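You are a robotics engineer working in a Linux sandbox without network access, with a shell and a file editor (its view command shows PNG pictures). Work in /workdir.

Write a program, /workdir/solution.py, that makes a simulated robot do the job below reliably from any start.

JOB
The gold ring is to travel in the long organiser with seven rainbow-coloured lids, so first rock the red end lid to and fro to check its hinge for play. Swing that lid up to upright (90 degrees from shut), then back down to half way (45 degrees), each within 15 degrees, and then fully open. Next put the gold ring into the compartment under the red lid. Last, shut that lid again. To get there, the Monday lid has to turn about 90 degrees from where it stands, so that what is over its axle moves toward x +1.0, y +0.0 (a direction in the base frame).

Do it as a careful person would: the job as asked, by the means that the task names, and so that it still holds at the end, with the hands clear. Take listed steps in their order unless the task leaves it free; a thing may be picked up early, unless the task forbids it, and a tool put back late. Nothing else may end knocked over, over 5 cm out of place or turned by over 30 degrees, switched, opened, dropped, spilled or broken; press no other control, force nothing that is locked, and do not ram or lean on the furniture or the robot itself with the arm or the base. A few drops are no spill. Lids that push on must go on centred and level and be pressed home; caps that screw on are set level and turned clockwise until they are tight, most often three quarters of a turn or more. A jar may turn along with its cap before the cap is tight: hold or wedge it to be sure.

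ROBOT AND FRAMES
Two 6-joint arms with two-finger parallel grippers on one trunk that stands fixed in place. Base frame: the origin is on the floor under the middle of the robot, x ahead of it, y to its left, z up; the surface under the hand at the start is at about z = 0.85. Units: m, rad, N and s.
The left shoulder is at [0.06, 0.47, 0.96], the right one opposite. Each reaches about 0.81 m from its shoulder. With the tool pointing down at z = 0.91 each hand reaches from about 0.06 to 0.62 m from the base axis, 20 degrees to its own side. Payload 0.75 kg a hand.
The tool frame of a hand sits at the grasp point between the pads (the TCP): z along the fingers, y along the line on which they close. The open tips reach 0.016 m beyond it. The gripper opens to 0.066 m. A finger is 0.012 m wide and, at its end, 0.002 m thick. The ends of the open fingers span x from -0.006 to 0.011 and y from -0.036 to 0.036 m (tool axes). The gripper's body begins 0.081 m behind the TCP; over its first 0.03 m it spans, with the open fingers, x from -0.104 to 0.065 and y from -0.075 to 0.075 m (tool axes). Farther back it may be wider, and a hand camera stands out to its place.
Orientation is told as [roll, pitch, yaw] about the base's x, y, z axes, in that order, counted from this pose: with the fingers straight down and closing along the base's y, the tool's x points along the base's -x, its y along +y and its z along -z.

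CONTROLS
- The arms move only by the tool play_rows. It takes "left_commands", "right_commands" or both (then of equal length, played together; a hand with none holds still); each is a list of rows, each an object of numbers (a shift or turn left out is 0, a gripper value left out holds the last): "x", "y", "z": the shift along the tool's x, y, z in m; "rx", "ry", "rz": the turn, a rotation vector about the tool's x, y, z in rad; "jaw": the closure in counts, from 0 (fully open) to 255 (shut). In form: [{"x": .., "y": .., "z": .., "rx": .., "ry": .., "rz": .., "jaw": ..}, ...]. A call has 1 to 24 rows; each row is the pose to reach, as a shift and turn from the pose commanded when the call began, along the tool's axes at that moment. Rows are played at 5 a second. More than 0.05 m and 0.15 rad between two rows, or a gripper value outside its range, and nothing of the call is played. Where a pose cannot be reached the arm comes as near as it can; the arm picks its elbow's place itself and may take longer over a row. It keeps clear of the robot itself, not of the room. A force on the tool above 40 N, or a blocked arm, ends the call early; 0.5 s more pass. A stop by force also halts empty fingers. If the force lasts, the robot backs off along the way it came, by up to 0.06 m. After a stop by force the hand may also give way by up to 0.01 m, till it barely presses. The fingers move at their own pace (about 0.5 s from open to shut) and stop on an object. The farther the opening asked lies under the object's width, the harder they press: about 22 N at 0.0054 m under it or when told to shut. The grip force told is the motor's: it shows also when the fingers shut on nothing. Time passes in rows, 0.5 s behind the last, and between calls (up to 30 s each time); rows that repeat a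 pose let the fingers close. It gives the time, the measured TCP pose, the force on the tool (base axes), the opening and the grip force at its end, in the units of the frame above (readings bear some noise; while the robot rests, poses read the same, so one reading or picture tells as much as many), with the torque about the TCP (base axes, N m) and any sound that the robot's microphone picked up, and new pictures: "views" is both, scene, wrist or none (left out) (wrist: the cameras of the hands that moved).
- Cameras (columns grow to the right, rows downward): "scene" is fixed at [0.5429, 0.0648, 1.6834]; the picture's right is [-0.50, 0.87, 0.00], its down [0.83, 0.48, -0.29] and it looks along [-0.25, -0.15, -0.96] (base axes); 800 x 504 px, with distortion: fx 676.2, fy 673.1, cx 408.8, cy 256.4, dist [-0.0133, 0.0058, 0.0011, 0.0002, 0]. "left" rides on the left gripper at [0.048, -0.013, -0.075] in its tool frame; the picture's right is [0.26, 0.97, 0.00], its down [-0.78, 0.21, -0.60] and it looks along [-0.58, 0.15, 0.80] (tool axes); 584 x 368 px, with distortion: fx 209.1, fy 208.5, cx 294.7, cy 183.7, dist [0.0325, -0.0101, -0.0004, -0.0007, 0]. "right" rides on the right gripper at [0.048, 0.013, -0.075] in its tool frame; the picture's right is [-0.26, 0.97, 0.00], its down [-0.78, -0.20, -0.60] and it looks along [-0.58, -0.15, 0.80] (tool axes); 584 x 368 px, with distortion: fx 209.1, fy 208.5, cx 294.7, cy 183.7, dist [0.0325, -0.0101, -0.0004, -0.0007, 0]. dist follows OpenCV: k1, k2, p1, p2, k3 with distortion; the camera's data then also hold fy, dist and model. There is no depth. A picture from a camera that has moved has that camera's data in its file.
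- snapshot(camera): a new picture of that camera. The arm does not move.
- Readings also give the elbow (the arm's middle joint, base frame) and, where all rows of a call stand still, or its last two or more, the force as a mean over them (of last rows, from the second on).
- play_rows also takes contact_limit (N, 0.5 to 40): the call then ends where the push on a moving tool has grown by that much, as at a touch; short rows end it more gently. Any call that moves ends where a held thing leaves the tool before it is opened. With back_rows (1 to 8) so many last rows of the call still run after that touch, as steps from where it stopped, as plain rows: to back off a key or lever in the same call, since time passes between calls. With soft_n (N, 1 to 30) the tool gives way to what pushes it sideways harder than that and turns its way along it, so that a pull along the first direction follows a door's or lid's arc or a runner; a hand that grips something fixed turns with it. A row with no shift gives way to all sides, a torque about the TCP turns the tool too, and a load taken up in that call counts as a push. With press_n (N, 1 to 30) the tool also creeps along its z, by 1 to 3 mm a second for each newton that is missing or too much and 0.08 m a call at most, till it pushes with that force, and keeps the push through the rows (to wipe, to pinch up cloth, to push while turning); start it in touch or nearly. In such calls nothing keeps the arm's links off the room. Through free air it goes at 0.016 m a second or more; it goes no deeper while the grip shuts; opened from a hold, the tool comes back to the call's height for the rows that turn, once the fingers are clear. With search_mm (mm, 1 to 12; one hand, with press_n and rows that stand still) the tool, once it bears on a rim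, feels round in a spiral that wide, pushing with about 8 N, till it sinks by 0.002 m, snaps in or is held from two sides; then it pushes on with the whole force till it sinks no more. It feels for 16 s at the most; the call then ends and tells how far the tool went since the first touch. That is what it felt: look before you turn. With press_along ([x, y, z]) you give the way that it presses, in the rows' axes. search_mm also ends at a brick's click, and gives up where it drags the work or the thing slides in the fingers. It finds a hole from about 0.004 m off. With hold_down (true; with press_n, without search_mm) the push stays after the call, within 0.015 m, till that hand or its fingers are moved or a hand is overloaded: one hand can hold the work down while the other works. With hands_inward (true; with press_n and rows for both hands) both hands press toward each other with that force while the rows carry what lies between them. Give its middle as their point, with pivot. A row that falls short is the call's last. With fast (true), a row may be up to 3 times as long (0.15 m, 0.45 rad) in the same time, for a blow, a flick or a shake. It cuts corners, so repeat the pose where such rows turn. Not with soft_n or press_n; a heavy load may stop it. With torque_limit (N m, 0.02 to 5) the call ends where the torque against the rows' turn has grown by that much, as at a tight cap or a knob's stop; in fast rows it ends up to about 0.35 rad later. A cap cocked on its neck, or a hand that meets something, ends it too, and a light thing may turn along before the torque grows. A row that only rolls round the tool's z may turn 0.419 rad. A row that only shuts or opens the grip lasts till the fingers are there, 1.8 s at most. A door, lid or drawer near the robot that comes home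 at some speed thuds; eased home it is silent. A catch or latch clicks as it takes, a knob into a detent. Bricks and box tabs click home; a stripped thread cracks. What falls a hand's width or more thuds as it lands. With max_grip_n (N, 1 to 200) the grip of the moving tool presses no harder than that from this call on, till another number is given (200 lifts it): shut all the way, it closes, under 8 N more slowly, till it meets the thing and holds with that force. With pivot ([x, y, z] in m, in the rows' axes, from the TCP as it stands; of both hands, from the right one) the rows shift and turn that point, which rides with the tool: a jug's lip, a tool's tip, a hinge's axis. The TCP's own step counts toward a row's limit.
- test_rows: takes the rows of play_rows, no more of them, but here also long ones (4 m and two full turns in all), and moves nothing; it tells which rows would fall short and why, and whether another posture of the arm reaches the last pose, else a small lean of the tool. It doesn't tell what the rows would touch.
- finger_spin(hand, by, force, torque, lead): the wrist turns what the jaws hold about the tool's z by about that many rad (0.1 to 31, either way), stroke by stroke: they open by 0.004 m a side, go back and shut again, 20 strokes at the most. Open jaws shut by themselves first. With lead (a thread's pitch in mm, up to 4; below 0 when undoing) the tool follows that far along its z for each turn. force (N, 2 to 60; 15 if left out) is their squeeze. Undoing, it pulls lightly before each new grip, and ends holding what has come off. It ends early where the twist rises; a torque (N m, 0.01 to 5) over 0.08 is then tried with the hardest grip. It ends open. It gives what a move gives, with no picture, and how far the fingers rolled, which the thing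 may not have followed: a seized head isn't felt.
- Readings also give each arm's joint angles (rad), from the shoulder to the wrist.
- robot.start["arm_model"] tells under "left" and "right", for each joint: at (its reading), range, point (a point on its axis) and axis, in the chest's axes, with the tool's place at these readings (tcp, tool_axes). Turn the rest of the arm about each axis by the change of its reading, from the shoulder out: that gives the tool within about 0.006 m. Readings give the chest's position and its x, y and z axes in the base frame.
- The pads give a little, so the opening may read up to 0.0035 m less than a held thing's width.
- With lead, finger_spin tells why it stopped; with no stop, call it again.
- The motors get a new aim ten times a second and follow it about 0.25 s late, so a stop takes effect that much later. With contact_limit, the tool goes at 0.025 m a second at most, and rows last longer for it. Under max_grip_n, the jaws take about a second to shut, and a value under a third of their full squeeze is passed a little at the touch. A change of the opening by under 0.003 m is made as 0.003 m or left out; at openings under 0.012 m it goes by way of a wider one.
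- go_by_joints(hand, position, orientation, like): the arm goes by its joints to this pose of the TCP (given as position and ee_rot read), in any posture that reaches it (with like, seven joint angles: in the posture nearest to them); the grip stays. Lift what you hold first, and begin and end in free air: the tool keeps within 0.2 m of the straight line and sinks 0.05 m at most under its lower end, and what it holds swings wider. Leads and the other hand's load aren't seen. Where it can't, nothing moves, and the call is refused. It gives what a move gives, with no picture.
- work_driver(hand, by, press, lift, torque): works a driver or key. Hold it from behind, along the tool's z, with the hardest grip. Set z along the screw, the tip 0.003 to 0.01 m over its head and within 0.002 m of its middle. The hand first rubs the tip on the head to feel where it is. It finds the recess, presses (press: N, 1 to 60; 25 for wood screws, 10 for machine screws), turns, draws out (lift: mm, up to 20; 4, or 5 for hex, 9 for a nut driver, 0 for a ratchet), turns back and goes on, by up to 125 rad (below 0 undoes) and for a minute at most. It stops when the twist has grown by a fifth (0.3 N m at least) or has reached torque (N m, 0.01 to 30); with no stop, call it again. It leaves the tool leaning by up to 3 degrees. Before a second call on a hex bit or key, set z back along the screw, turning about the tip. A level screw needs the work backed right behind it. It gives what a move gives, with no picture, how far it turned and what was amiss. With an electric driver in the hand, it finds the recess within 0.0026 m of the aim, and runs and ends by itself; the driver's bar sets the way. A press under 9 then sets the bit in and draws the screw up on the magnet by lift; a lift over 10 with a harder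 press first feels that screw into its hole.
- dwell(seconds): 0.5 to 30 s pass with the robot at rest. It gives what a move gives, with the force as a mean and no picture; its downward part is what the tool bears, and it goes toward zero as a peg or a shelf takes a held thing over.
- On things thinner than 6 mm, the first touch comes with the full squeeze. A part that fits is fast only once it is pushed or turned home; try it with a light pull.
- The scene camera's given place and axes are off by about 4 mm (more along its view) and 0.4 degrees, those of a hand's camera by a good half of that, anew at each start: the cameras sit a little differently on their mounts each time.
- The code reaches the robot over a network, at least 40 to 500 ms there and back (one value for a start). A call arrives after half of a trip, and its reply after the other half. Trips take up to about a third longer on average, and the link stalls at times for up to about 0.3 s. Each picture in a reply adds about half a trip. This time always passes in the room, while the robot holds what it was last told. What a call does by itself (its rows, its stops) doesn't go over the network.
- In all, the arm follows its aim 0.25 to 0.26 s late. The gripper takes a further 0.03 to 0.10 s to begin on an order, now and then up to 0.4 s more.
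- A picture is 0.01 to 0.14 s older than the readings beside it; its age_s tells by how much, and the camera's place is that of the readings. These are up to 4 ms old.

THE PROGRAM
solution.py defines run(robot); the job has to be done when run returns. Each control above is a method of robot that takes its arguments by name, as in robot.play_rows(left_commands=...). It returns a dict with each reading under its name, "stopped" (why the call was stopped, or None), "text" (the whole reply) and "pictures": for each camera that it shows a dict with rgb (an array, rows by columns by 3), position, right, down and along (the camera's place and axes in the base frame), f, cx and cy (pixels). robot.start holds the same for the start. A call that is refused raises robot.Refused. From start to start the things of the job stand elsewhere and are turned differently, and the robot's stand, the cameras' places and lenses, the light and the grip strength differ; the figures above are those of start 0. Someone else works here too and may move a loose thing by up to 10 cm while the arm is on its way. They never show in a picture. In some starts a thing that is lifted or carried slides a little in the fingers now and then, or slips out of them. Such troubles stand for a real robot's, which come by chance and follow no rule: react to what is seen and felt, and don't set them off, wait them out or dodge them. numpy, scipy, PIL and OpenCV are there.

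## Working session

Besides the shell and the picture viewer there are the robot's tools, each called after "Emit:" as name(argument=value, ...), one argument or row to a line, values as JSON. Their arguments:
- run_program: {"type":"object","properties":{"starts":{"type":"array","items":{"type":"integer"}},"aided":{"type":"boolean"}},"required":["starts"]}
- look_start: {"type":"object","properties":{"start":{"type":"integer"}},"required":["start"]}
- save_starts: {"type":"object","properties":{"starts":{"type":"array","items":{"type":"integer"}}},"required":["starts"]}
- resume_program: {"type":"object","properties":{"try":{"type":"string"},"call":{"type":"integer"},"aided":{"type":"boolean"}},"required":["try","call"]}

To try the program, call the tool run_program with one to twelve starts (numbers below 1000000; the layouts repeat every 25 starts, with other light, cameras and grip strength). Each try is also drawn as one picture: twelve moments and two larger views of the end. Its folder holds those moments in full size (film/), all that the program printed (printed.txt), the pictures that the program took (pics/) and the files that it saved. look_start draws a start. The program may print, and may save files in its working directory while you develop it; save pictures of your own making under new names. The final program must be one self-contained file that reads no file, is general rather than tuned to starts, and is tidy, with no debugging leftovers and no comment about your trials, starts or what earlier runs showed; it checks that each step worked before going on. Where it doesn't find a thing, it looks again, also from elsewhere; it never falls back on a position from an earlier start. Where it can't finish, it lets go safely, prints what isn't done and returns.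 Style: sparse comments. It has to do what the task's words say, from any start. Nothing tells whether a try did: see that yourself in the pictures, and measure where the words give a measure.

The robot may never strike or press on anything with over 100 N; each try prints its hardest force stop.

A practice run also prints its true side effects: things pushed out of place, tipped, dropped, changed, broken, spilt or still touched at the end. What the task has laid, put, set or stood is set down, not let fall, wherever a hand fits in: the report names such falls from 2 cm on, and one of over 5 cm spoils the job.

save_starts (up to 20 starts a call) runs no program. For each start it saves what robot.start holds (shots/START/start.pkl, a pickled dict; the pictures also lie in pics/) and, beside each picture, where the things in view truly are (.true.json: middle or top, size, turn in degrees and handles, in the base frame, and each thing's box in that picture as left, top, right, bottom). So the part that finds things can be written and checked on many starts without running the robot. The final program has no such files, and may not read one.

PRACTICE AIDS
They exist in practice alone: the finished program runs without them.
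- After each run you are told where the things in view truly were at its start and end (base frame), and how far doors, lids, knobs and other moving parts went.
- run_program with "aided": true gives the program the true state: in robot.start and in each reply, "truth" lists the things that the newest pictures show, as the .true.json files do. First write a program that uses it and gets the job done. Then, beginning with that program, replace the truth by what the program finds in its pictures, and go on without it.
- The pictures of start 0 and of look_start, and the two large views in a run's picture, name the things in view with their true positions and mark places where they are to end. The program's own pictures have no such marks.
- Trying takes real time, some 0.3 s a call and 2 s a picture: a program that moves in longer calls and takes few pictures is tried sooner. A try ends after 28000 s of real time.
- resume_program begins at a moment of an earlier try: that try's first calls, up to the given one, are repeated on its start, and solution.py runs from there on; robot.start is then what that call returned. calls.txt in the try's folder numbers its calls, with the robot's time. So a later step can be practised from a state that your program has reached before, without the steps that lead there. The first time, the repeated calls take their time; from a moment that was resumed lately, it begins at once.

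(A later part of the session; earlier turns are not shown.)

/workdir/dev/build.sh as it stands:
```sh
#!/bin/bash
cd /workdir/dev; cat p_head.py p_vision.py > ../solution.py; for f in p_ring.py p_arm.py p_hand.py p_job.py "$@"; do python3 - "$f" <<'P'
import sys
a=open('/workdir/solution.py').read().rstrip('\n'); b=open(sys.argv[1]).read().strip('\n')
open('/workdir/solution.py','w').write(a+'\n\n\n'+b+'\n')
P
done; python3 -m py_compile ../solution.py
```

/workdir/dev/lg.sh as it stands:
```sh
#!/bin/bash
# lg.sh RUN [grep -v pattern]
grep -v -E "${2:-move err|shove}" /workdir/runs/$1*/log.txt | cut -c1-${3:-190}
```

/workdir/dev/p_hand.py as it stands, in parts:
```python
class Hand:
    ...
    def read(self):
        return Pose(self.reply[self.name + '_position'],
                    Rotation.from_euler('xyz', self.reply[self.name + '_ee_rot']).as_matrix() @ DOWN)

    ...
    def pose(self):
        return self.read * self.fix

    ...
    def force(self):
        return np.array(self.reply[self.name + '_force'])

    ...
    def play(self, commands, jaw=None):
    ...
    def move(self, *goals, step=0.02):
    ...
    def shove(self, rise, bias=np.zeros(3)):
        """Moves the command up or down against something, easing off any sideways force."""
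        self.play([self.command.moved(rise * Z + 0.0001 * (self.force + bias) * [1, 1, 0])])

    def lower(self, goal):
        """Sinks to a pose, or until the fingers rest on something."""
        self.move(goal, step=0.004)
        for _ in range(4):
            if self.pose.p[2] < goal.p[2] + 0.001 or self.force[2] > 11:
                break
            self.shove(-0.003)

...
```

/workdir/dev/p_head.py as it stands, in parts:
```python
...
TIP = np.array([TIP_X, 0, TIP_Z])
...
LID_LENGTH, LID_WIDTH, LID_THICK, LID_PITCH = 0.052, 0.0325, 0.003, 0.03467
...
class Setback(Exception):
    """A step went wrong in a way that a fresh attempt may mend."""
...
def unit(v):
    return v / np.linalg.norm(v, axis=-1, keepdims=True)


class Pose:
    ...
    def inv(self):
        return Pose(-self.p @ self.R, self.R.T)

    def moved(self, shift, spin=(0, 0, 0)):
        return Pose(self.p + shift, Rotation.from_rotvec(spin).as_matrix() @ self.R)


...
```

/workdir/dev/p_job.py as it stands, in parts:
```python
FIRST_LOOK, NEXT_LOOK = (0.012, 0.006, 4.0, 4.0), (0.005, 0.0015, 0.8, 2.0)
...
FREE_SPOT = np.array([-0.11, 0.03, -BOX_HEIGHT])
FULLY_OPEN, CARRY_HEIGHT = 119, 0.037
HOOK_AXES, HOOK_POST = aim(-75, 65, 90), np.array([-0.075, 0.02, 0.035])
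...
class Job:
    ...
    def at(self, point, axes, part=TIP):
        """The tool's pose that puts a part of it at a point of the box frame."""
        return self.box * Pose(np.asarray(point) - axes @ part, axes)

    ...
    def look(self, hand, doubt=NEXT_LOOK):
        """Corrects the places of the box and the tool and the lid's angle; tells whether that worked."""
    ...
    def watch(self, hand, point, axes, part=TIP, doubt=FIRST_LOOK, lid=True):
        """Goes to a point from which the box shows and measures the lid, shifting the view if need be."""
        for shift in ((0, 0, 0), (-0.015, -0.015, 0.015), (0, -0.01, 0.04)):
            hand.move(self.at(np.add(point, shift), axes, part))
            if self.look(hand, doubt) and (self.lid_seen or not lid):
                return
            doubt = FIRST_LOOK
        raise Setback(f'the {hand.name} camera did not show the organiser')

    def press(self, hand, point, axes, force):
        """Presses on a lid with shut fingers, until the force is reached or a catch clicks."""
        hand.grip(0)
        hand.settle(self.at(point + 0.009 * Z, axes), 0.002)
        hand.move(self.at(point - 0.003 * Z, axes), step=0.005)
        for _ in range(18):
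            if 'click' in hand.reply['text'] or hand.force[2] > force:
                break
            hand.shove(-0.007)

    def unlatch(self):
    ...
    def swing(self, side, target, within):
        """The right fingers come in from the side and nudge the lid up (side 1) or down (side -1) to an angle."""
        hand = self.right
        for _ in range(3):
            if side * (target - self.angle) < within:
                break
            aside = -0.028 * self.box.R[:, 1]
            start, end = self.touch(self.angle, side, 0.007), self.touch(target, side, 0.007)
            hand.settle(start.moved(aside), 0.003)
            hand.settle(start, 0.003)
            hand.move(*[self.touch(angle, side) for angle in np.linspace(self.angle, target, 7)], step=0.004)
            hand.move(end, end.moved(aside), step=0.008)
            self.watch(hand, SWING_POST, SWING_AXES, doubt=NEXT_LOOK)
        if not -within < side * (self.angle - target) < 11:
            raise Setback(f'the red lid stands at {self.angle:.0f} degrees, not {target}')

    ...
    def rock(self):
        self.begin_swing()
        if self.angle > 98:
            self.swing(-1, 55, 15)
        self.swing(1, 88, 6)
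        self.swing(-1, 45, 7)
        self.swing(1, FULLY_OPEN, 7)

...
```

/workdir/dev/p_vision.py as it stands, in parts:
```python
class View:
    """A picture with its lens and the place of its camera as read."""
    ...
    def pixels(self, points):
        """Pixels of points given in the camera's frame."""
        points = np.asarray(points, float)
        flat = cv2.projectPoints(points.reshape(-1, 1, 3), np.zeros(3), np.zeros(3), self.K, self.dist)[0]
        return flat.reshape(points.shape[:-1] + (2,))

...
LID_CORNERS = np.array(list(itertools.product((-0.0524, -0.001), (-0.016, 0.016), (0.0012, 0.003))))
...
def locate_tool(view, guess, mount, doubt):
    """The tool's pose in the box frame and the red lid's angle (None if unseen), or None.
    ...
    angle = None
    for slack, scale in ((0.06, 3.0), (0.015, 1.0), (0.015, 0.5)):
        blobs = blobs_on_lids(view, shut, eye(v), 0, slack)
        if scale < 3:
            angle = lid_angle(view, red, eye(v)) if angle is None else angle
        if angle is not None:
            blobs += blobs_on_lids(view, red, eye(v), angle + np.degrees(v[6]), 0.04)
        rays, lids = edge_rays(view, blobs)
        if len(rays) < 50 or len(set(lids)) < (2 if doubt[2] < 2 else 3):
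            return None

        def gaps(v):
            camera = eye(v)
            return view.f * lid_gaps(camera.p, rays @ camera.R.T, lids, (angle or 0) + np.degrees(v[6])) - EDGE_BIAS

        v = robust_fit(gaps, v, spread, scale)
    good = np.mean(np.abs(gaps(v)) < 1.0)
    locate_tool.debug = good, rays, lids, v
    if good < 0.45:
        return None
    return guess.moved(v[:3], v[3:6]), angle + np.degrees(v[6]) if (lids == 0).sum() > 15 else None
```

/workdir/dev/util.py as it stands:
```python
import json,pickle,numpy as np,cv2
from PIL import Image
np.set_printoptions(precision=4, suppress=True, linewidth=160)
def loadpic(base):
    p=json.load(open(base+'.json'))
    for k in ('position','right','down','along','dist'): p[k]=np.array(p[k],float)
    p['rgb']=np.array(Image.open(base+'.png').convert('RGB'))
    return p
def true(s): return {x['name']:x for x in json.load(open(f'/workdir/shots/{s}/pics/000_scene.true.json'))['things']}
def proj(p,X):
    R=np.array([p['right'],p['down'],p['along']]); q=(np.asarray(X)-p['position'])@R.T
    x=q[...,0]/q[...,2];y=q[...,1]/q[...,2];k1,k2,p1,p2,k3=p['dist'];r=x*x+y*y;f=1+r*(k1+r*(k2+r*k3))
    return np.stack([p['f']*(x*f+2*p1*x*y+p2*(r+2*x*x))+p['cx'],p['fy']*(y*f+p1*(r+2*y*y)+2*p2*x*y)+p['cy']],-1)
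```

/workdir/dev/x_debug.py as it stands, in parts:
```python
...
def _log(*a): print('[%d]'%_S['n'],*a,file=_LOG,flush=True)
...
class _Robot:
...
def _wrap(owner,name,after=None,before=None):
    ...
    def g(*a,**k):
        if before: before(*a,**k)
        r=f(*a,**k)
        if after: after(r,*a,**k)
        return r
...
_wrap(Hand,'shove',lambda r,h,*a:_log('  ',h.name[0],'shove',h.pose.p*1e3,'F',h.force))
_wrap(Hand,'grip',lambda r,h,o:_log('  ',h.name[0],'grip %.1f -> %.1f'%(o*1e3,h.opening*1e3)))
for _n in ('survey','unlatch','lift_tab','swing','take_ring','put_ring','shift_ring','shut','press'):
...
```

```bash
cd /workdir; cat dev/vis.py | head -20; cat > dev/l3.py <<'E'
import sys,pickle,glob,time
import numpy as np
src=''.join(open('/workdir/dev/'+f).read()+'\n\n' for f in ('p_head.py','p_vision.py','p_ring.py'))
exec(src)
np.set_printoptions(precision=1,suppress=True,linewidth=200)
ims=[]
for d in sorted(glob.glob(f'/workdir/runs/{sys.argv[1]}*')):
    for l in pickle.load(open(d+'/looks.pkl','rb')):
        if l['kind']=='box' and l['res'] is None:
            v=View(l['pic']); g=Pose(*l['guess']); m=Pose(*l['mount']); locate_tool.debug=None
            r=locate_tool(v,g,m,l['doubt']); dbg=locate_tool.debug
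            print(d[-12:],l['n'],l['doubt'],r and ((r[0].p-g.p)*1e3,r[1]),dbg and (round(dbg[0],2),sorted(set(dbg[2].tolist())),dbg[3][:3]*1e3,np.degrees(dbg[3][3:])))
            im=l['pic']['rgb'].copy()
            for k in range(7):
                c=v.pixels((g*m).inv()(LID_CORNERS[[1,3,7,5]]-k*LID_PITCH*Y))
                cv2.polylines(im,[c.astype(np.int32)],True,(255,255,255),1)
            ims.append(im)
if ims:
    ims+= [ims[0]*0]*(len(ims)%2)
    cv2.imwrite('/workdir/pics/v.png',np.vstack([np.hstack(ims[i:i+2]) for i in range(0,min(8,len(ims)),2)])[...,::-1])
E
python3 dev/l3.py 022
```

```text
from util import *
exec(open('/workdir/dev/p_head.py').read()+open('/workdir/dev/p_vision.py').read()+open('/workdir/dev/p_ring.py').read())
def draw(pic,eye,angle,extra=None,scale=3,crop=True):
    v=View(pic); im=cv2.resize(pic['rgb'],None,fx=scale,fy=scale,interpolation=cv2.INTER_CUBIC); allp=[]
    for k in range(7):
        c=LID_CORNERS@turn(Y,(angle or 0) if k==0 else 0).T-k*LID_PITCH*Y
        q=eye.inv()(c)
        if q[:,2].min()<0.01: continue
        uv=(v.pixels(q)+0.5)*scale; 
        if k<4: allp.append(uv)
        hull=cv2.convexHull(uv.astype(np.float32))
        cv2.polylines(im,[(hull*16).astype(np.int32)],True,(0,255,255),1,cv2.LINE_AA,4)
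    if extra is not None:
        for q in (v.pixels(extra)+0.5)*scale: cv2.circle(im,tuple(q.astype(int)),1,(255,255,255),-1)
    if crop:
        c=np.vstack(allp).mean(0).astype(int); x=int(np.clip(c[0]-390,0,im.shape[1]-780)); y=int(np.clip(c[1]-240,0,im.shape[0]-480)); im=im[y:y+480,x:x+780]
    return im
def grid(ims,cols=2):
    h=max(i.shape[0] for i in ims);w=max(i.shape[1] for i in ims)
    W=np.zeros((h*((len(ims)+cols-1)//cols),w*cols,3),np.uint8)
/022_start12 44 (0.012, 0.006, 4.0, 4.0) None None
/022_start14 47 (0.012, 0.006, 4.0, 4.0) None None
/022_start14 120 (0.012, 0.006, 4.0, 4.0) None None
/022_start14 122 (0.012, 0.006, 4.0, 4.0) None None
s/022_start8 75 (0.012, 0.006, 4.0, 4.0) None None
```

View /workdir/pics/v.png

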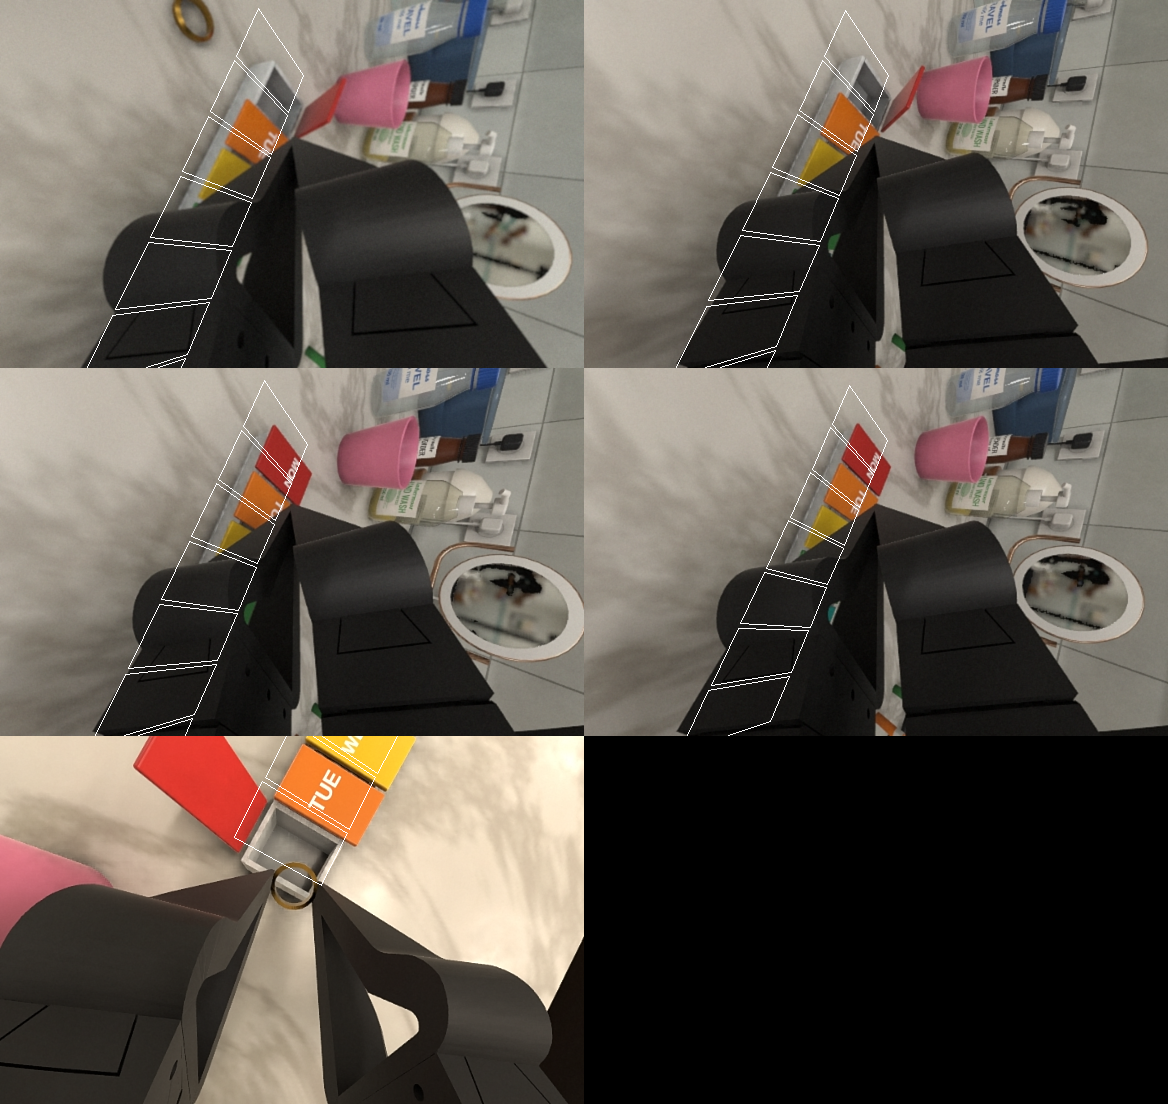

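```bash
cd /workdir; for s in 13 9; do dev/lg.sh 022_start$s xxx | awk '/== press/{p=1} p{print} /look/{p=0}' | cut -c1-150; done
```

```text
[8] == press ['right', 25]
[9]    r grip 0.0 -> 0.0
[10]    r move err [-2.8  0.1 -1.3] F [4.5 1.7 4.3] el 1.20
[11]    r move err [-1.9 -0.2 -3.7] F [-19.5  -9.1  -0.5] el 1.19
[12]    r move err [ 0.7 -0.8  0.4] F [-2.4 -0.3 -8.2] el 1.18
[13]    r move err [1.2 1.  5.7] F [-8.5 -5.7  6.1] el 1.19
[14]    r shove [ 517.  -110.4  892.3] F [ 4.7  0.7 11.4]
[15]    r shove [ 518.6 -108.9  892.2] F [ 8.4  0.7 17.3]
[16]    r shove [ 519.5 -107.6  892. ] F [-3.3 -4.1 20. ]
[17]    r shove [ 521.  -106.   891.9] F [-0.7 -4.4 24.4]
[18]    r shove [ 522.7 -104.7  891.8] F [ 1.2 -3.3 27.6]
[19]    l grip 66.0 -> 66.0
[20]    l move err [-0.4  0.6 -1.3] F [-12.4  11.2   3.3] el 1.47
[21] look d [-25.  -16.3  -4.7] [ 2.8 -2.5 -2.6] ang 6.7 good 0.74 T -0.0 [0.562, -0.028, 0.874] (-91.0, 0) ([0.368, -0.011, 0.853], 0)
[109] == press ['right', 34]
[110]    r grip 0.0 -> 0.0
[111]    r move err [ 0.8 -0.9 -1.5] F [-18.2 -15.4  -1. ] el 1.03
[112]    r move err [3.6 3.8 9.3] F [-9.1 -9.3  4.9] el 1.01
[113]    r shove [520.4 -17.9 898.7] F [ 4.8  1.2 11.3]
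[114]    r shove [521.7 -16.3 897.9] F [ 3.8  1.4 13.6]
[115]    r shove [522.5 -15.5 897.6] F [ 4.6  1.8 17.1]
[116]    r shove [523.5 -14.  897.5] F [-2.7 -3.9 19.7]
[117]    r shove [524.9 -12.3 897. ] F [ 3.3  1.  23. ]
[118]    r shove [525.8 -11.  896.3] F [ 2.2  0.8 23.5]
[119]   said heard: click
[119]    r shove [526.7 -10.1 894.9] F [ 0.3 -1.1 26.6]
[120]    r move err [ 0.6 -0.1  0.4] F [-1.3 -1.4 -8.7] el 0.98
[121]    r grip 0.0 -> 0.0
[122]    r move err [0.5 0.6 1.5] F [14.8  9.6 -4.7] el 1.59
[123] look d [-11.6  -8.4   2.7] [ 1.6 -1.5  1.1] ang 0.0 good 0.92 T -0.0 [0.573, -0.014, 0.874] (-92.0, 0) ([0.553, -0.011, 0.856], 0)
[8] == press ['right', 25]
[9]    r grip 0.0 -> 0.0
[10]    r move err [-0.6  0.2  0.2] F [2.3 0.  6.1] el 1.46
[11]    r move err [0.8 1.8 5.8] F [ 6.9  2.4 11.6] el 1.48
[12]    r shove [ 468.2 -111.6  893. ] F [-4.9 -4.8 15.5]
[13]    r shove [ 469.4 -110.   892.5] F [ 4.4 -1.  21.6]
[14]    r shove [ 470.6 -108.9  892.6] F [ 2.8 -2.2 24.1]
[15]    r shove [ 471.8 -107.7  892.3] F [-2.5 -4.4 27.2]
[16]    l grip 66.0 -> 66.1
[17]    l move err [-0.1  1.4 -0.4] F [-10.1  11.5   2.6] el 1.65
[18] look d [-15.6  -7.2   1.1] [0.2 1.  1.8] ang 6.2 good 0.75 T -0.0 [0.511, -0.029, 0.874] (-90.0, 0) ([0.425, 0.129, 0.853], 0)
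[105] == press ['left', 34]
[106]    l grip 0.0 -> 0.0
[107]    l move err [0.6 0.8 0.4] F [-16.   16.2   1.7] el 1.11
[108]    l move err [ 2.1 -2.3 11.1] F [10.6 -6.8 14.6] el 1.11
[109]    l shove [473.1 -18.8 896. ] F [ 1.5  2.1 15.7]
[110]    l shove [474.  -20.5 895.5] F [ 5.5 -2.9 19.9]
[111]   said heard: click
[111]    l shove [474.8 -21.5 893.4] F [-6.3 10.4 20.9]
[112]    l move err [-0.6 -0.3 -6.1] F [-2.1  1.5 -8.2] el 1.07
[114]    l move err [1.3 2.5 5.4] F [ 8.7 -7.8  5.1] el 1.90
[115]    r grip 0.0 -> 0.0
[116]    r move err [-1.   1.3  2.9] F [-10.2  -9.7   2.3] el 1.78
[117] look d [0.8 5.5 0.2] [ 0.3 -0.3  0.3] ang 0.3 good 0.95 T -0.0 [0.517, -0.035, 0.874] (-90.0, 0) ([0.496, -0.039, 0.856], 0)
```

```bash
cd /workdir; cat > dev/put.py <<'E'
import sys,re,glob,numpy as np
np.set_printoptions(precision=1,suppress=True)
for d in sorted(glob.glob(f'/workdir/runs/{sys.argv[1]}_*'),key=lambda d:int(d.split('start')[1])):
    on=False; out=[]
    for l in open(d+'/log.txt'):
        if '== put_ring' in l: on=True; out.append(l.split()[-1][2])
        if not on: continue
        m=re.search(r'T (-?[\d.]+) \[(.*?)\] \((.*?), .*?\) \(\[(.*?)\], (\d+)',l)
        if m:
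            p=np.array(eval(m[2])); r=np.array(eval(m[4])); a=np.radians(float(m[3])+90); R=np.array([[np.cos(a),-np.sin(a),0],[np.sin(a),np.cos(a),0],[0,0,1]])
            out.append(str(((r-p)@R+[.0225,0,0])*1e3)+'t'+m[5])
        m=re.search(r'move err (\[.*?\]) F \[(.*?)\]',l)
        if m and len(out)>=3: out.append('e'+m[1].replace('  ',' ')+'F'+m[2].split()[2])
        if 'shove' in l: out.append('s')
        if 'grip' in l: out.append('G')
        if 'find_ring' in l: on=False
    print(d.split('start')[1],*out[:1],*out[2:])
E
python3 dev/put.py 022 | cut -c1-230
```

```text
4 r [ 0.6 -3.4  8. ]t18 e[-1. -0.4 -1.1]F-2.8 e[0. 1.4 1.1]F6.8 s G e[-1.3 -0.1 -1.7]F-8.7 e[0.4 0.3 5.6]F4.3 [  2.5   4.  -18. ]t0
5 r [-2.5  0.6 10. ]t19 e[-1.5 2.9 5. ]F-2.4 e[-0.1 1. -0.2]F6.4 e[0.8 1. 3.8]F7.4 s s s s G e[ 0.5 -0.2 2. ]F-7.5 e[0.6 0.5 5.3]F3.7 [  3.3   4.3 -18. ]t0
6 r [ 2.5 -0.3 12. ]t10 e[ 0.4 0.5 -0.8]F-0.9 e[ 0.3 -0.4 -0.8]F5.5 G e[ 0.4 0.4 -0.1]F-9.2 e[-1.7 -2.2 3.1]F3.6 [  1.3   2.9 -18. ]t0
7 r [ 1.5  1.  10. ]t15 e[-0.8 1.8 -1.6]F-1.6 e[ 1.3 -1.4 -3.4]F-3.2 e[ 0.1 -0.9 -0.6]F-1.7 e[-2.  1.7 1.4]F6.9 s G e[1.7 0.6 3.1]F-10. e[-1.4 -0.4 5.8]F5.8 [  3.4   3.7 -18. ]t0
8 l [-27.6   1.3  34. ]t18 e[-2.1 0. -0.4]F-0.3 [-2.5 -0.9 10. ]t17 e[-0.8 0.7 -2.1]F4.8 e[-1.2 0.5 -2.1]F-0.5 e[ 0.3 1. -1.7]F-8.1 e[ 0.6 -1.5 3.4]F8.1 s s s s G e[-0.4 -1. -1. ]F-8.2 e[0.1 0.9 5.9]F5.3 [  4.6  -5.3 -18. ]t0
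9 l [-0.5 -0.4  6. ]t18 e[ 1.6 0.1 -0.8]F-6.8 e[ 0.3 -2.7 5. ]F7.7 s s G e[-0.1 -0.6 -6.7]F-8.2 e[1.4 1.5 5.1]F4.5 [  2.5  -4.  -18. ]t0
10 r [ 3.6 -3.  10. ]t19 e[-0.3 -0.5 -4.4]F-2.9 e[-1.  0.5 -4.5]F-3.2 e[-1.5 -0.5 -3.5]F-3.9 e[0.9 0.2 3.1]F-7.5 e[-0.2 0.5 4.1]F6.2 s s s s G e[0.3 1. 1.9]F-9.3 e[-4.1 -1.2 3.6]F5. [ -2.6   1.2 -18. ]t0
11 r [ 0.5 -2.4  9. ]t17 e[ 0.9 0. -1.7]F6.5 e[-0.5 0.3 -1.5]F6. G e[-1.3 -0.1 -5.1]F-10.1 e[-1.9 -0.1 2.6]F5. [  7.5   4.  -18. ]t0
12 r [-0.5  4.   9. ]t13 e[-1.6 2.9 -0.1]F-1.6 e[-0.3 -0.8 -0.6]F-1.8 e[-0.2 0.7 -0.5]F6.5 G e[-0.9 -1. -1. ]F-11. e[-1.6 -1.5 4.4]F6.4 [  0.5   5.  -18. ]t0
13 r [-1.5  0.  10. ]t18 e[-2.4 0.4 -4.4]F5.5 e[-0. -0.6 -0.4]F-7.7 e[1.1 0.3 5.7]F7.3 s s s s G e[ 2.8 -1. -2.7]F-8.7 e[1.4 0.4 7.9]F4.9 [  2.4   3.7 -18. ]t0
14 l [-2.5  0.   9. ]t15 e[-0.4 0.8 -3.1]F4.2 e[-1.5 0.9 -1.2]F-8. e[-0.9 0.1 -0.7]F-0.4 e[ 0.5 -1.9 3.4]F7.8 s s s s G e[ 1.2 0.4 -0.5]F-8.5 e[-1.1 1.9 5.7]F4.7 [  3.5  -1.  -18. ]t0
15 r [ 2.5 -1.3  9. ]t9 e[ 1.2 -0.6 -4.3]F-2.5 e[ 0.3 -0.9 -1.5]F-4.5 e[1.3 0.9 3.5]F7.5 s s s G e[ 1.5 -0.3 1.4]F-8.4 e[-1.8 -2.5 4.9]F4.3 [  0.5  -0.8 -18. ]t0
```

```bash
cd /workdir/dev; python3 - <<'E'
j=open('p_job.py').read()
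j=j.replace('''        hand.move(self.at(point - 0.003 * Z, axes), step=0.005)
        for _ in range(18):
            if 'click' in hand.reply['text'] or hand.force[2] > force:
                break
            hand.shove(-0.007)
''','''        goal = self.at(point - 0.002 * Z, axes)
        hand.move(goal, step=0.005)
        for _ in range(18):
            if 'click' in hand.reply['text'] or hand.force[2] > force:
                break
            hand.bear_down(goal(TIP))
''')
j=j.replace("FULLY_OPEN, CARRY_HEIGHT = 119, 0.037","FULLY_OPEN, CARRY_HEIGHT = 120, 0.037").replace("self.swing(1, FULLY_OPEN, 7)","self.swing(1, FULLY_OPEN, 4)")
j=j.replace("if not -within < side * (self.angle - target) < 11:","if abs(self.angle - target) > within + 4:")
open('p_job.py','w').write(j)
h=open('p_hand.py').read()
h=h.replace('''    def lower(self, goal):''','''    def bear_down(self, spot):
        """Presses harder on a spot. The soft arm stretches under the load, so the command draws back."""
        outward = unit((spot - self.chain.points[0]) * [1, 1, 0])
        self.play([self.command.moved(0.6 * (spot - self.pose(TIP)) * [1, 1, 0] - 0.007 * (Z + 0.25 * outward))])

    def lower(self, goal):''')
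open('p_hand.py','w').write(h)
v=open('p_vision.py').read()
v=v.replace("if len(rays) < 50 or len(set(lids)) < (2 if doubt[2] < 2 else 3):","if len(rays) < 50:")
v=v.replace("    if good < 0.45:\n","    if good < 0.45 or len(set(lids)) < (2 if doubt[2] < 2 else 3):\n")
open('p_vision.py','w').write(v)
d=open('x_debug.py').read()
d=d.replace("_wrap(Hand,'grip'","_wrap(Hand,'bear_down',lambda r,h,s:_log('  ',h.name[0],'shove down',(h.pose(TIP)-s)*1e3,'F',h.force))\n_wrap(Hand,'grip'")
open('x_debug.py','w').write(d)
E
./build.sh x_debug.py; cd ..; python3 dev/l3.py 022
```

```text
/022_start12 44 (0.012, 0.006, 4.0, 4.0) (array([-10. ,   8.8,   0.4]), np.float64(60.81647938029831)) (np.float64(0.76), [0, 1, 2], array([-10. ,   8.8,   0.4]), array([2.5, 5.7, 3.2, 0.8]))
/022_start14 47 (0.012, 0.006, 4.0, 4.0) (array([-12.2,   1.6,   1.2]), np.float64(53.18340479711739)) (np.float64(0.75), [0, 1, 2], array([-12.2,   1.6,   1.2]), array([ 3. ,  6.2,  3.6, -0.8]))
/022_start14 120 (0.012, 0.006, 4.0, 4.0) (array([-18.4,  12.2,   0.3]), np.float64(0.3665200545199182)) (np.float64(0.91), [0, 1, 2], array([-18.4,  12.2,   0.3]), array([ 0.9, -0.3,  0.2,  0.4]))
/022_start14 122 (0.012, 0.006, 4.0, 4.0) (array([-18.6,  12.3,   0.9]), np.float64(0.5724250904721689)) (np.float64(0.94), [0, 1, 2], array([-18.6,  12.3,   0.9]), array([ 0.5, -0.2, -0.1,  0.6]))
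s/022_start8 75 (0.012, 0.006, 4.0, 4.0) (array([ 3.2, -6.3,  0.5]), np.float64(121.47032025827453)) (np.float64(0.84), [0, 1, 2], array([ 3.2, -6.3,  0.5]), array([-0.7, -4.3,  2.4,  3.5]))
```

```bash
cd /workdir/dev; python3 - <<'E'
j=open('p_job.py').read()
a=j.index('        for shift in ((0, 0, 0), (-0.015'); b=j.index('    def press(self')
j=j[:a]+'''        for spot in np.add(point, [(0, 0, 0), (-0.015, -0.015, 0.015), (0, -0.01, 0.04)]):
            for _ in range(2):
                hand.move(self.at(spot, axes, part))
                found = self.look(hand, doubt)
                if not found or np.linalg.norm(hand.pose(part) - self.box(spot)) < 0.012:
                    break
            if found and (self.lid_seen or not lid):
                return
            doubt = FIRST_LOOK
        raise Setback(f'the {hand.name} camera did not show the organiser')

'''+j[b:]
open('p_job.py','w').write(j)
E
./build.sh x_debug.py
```

```text
(no output)
```

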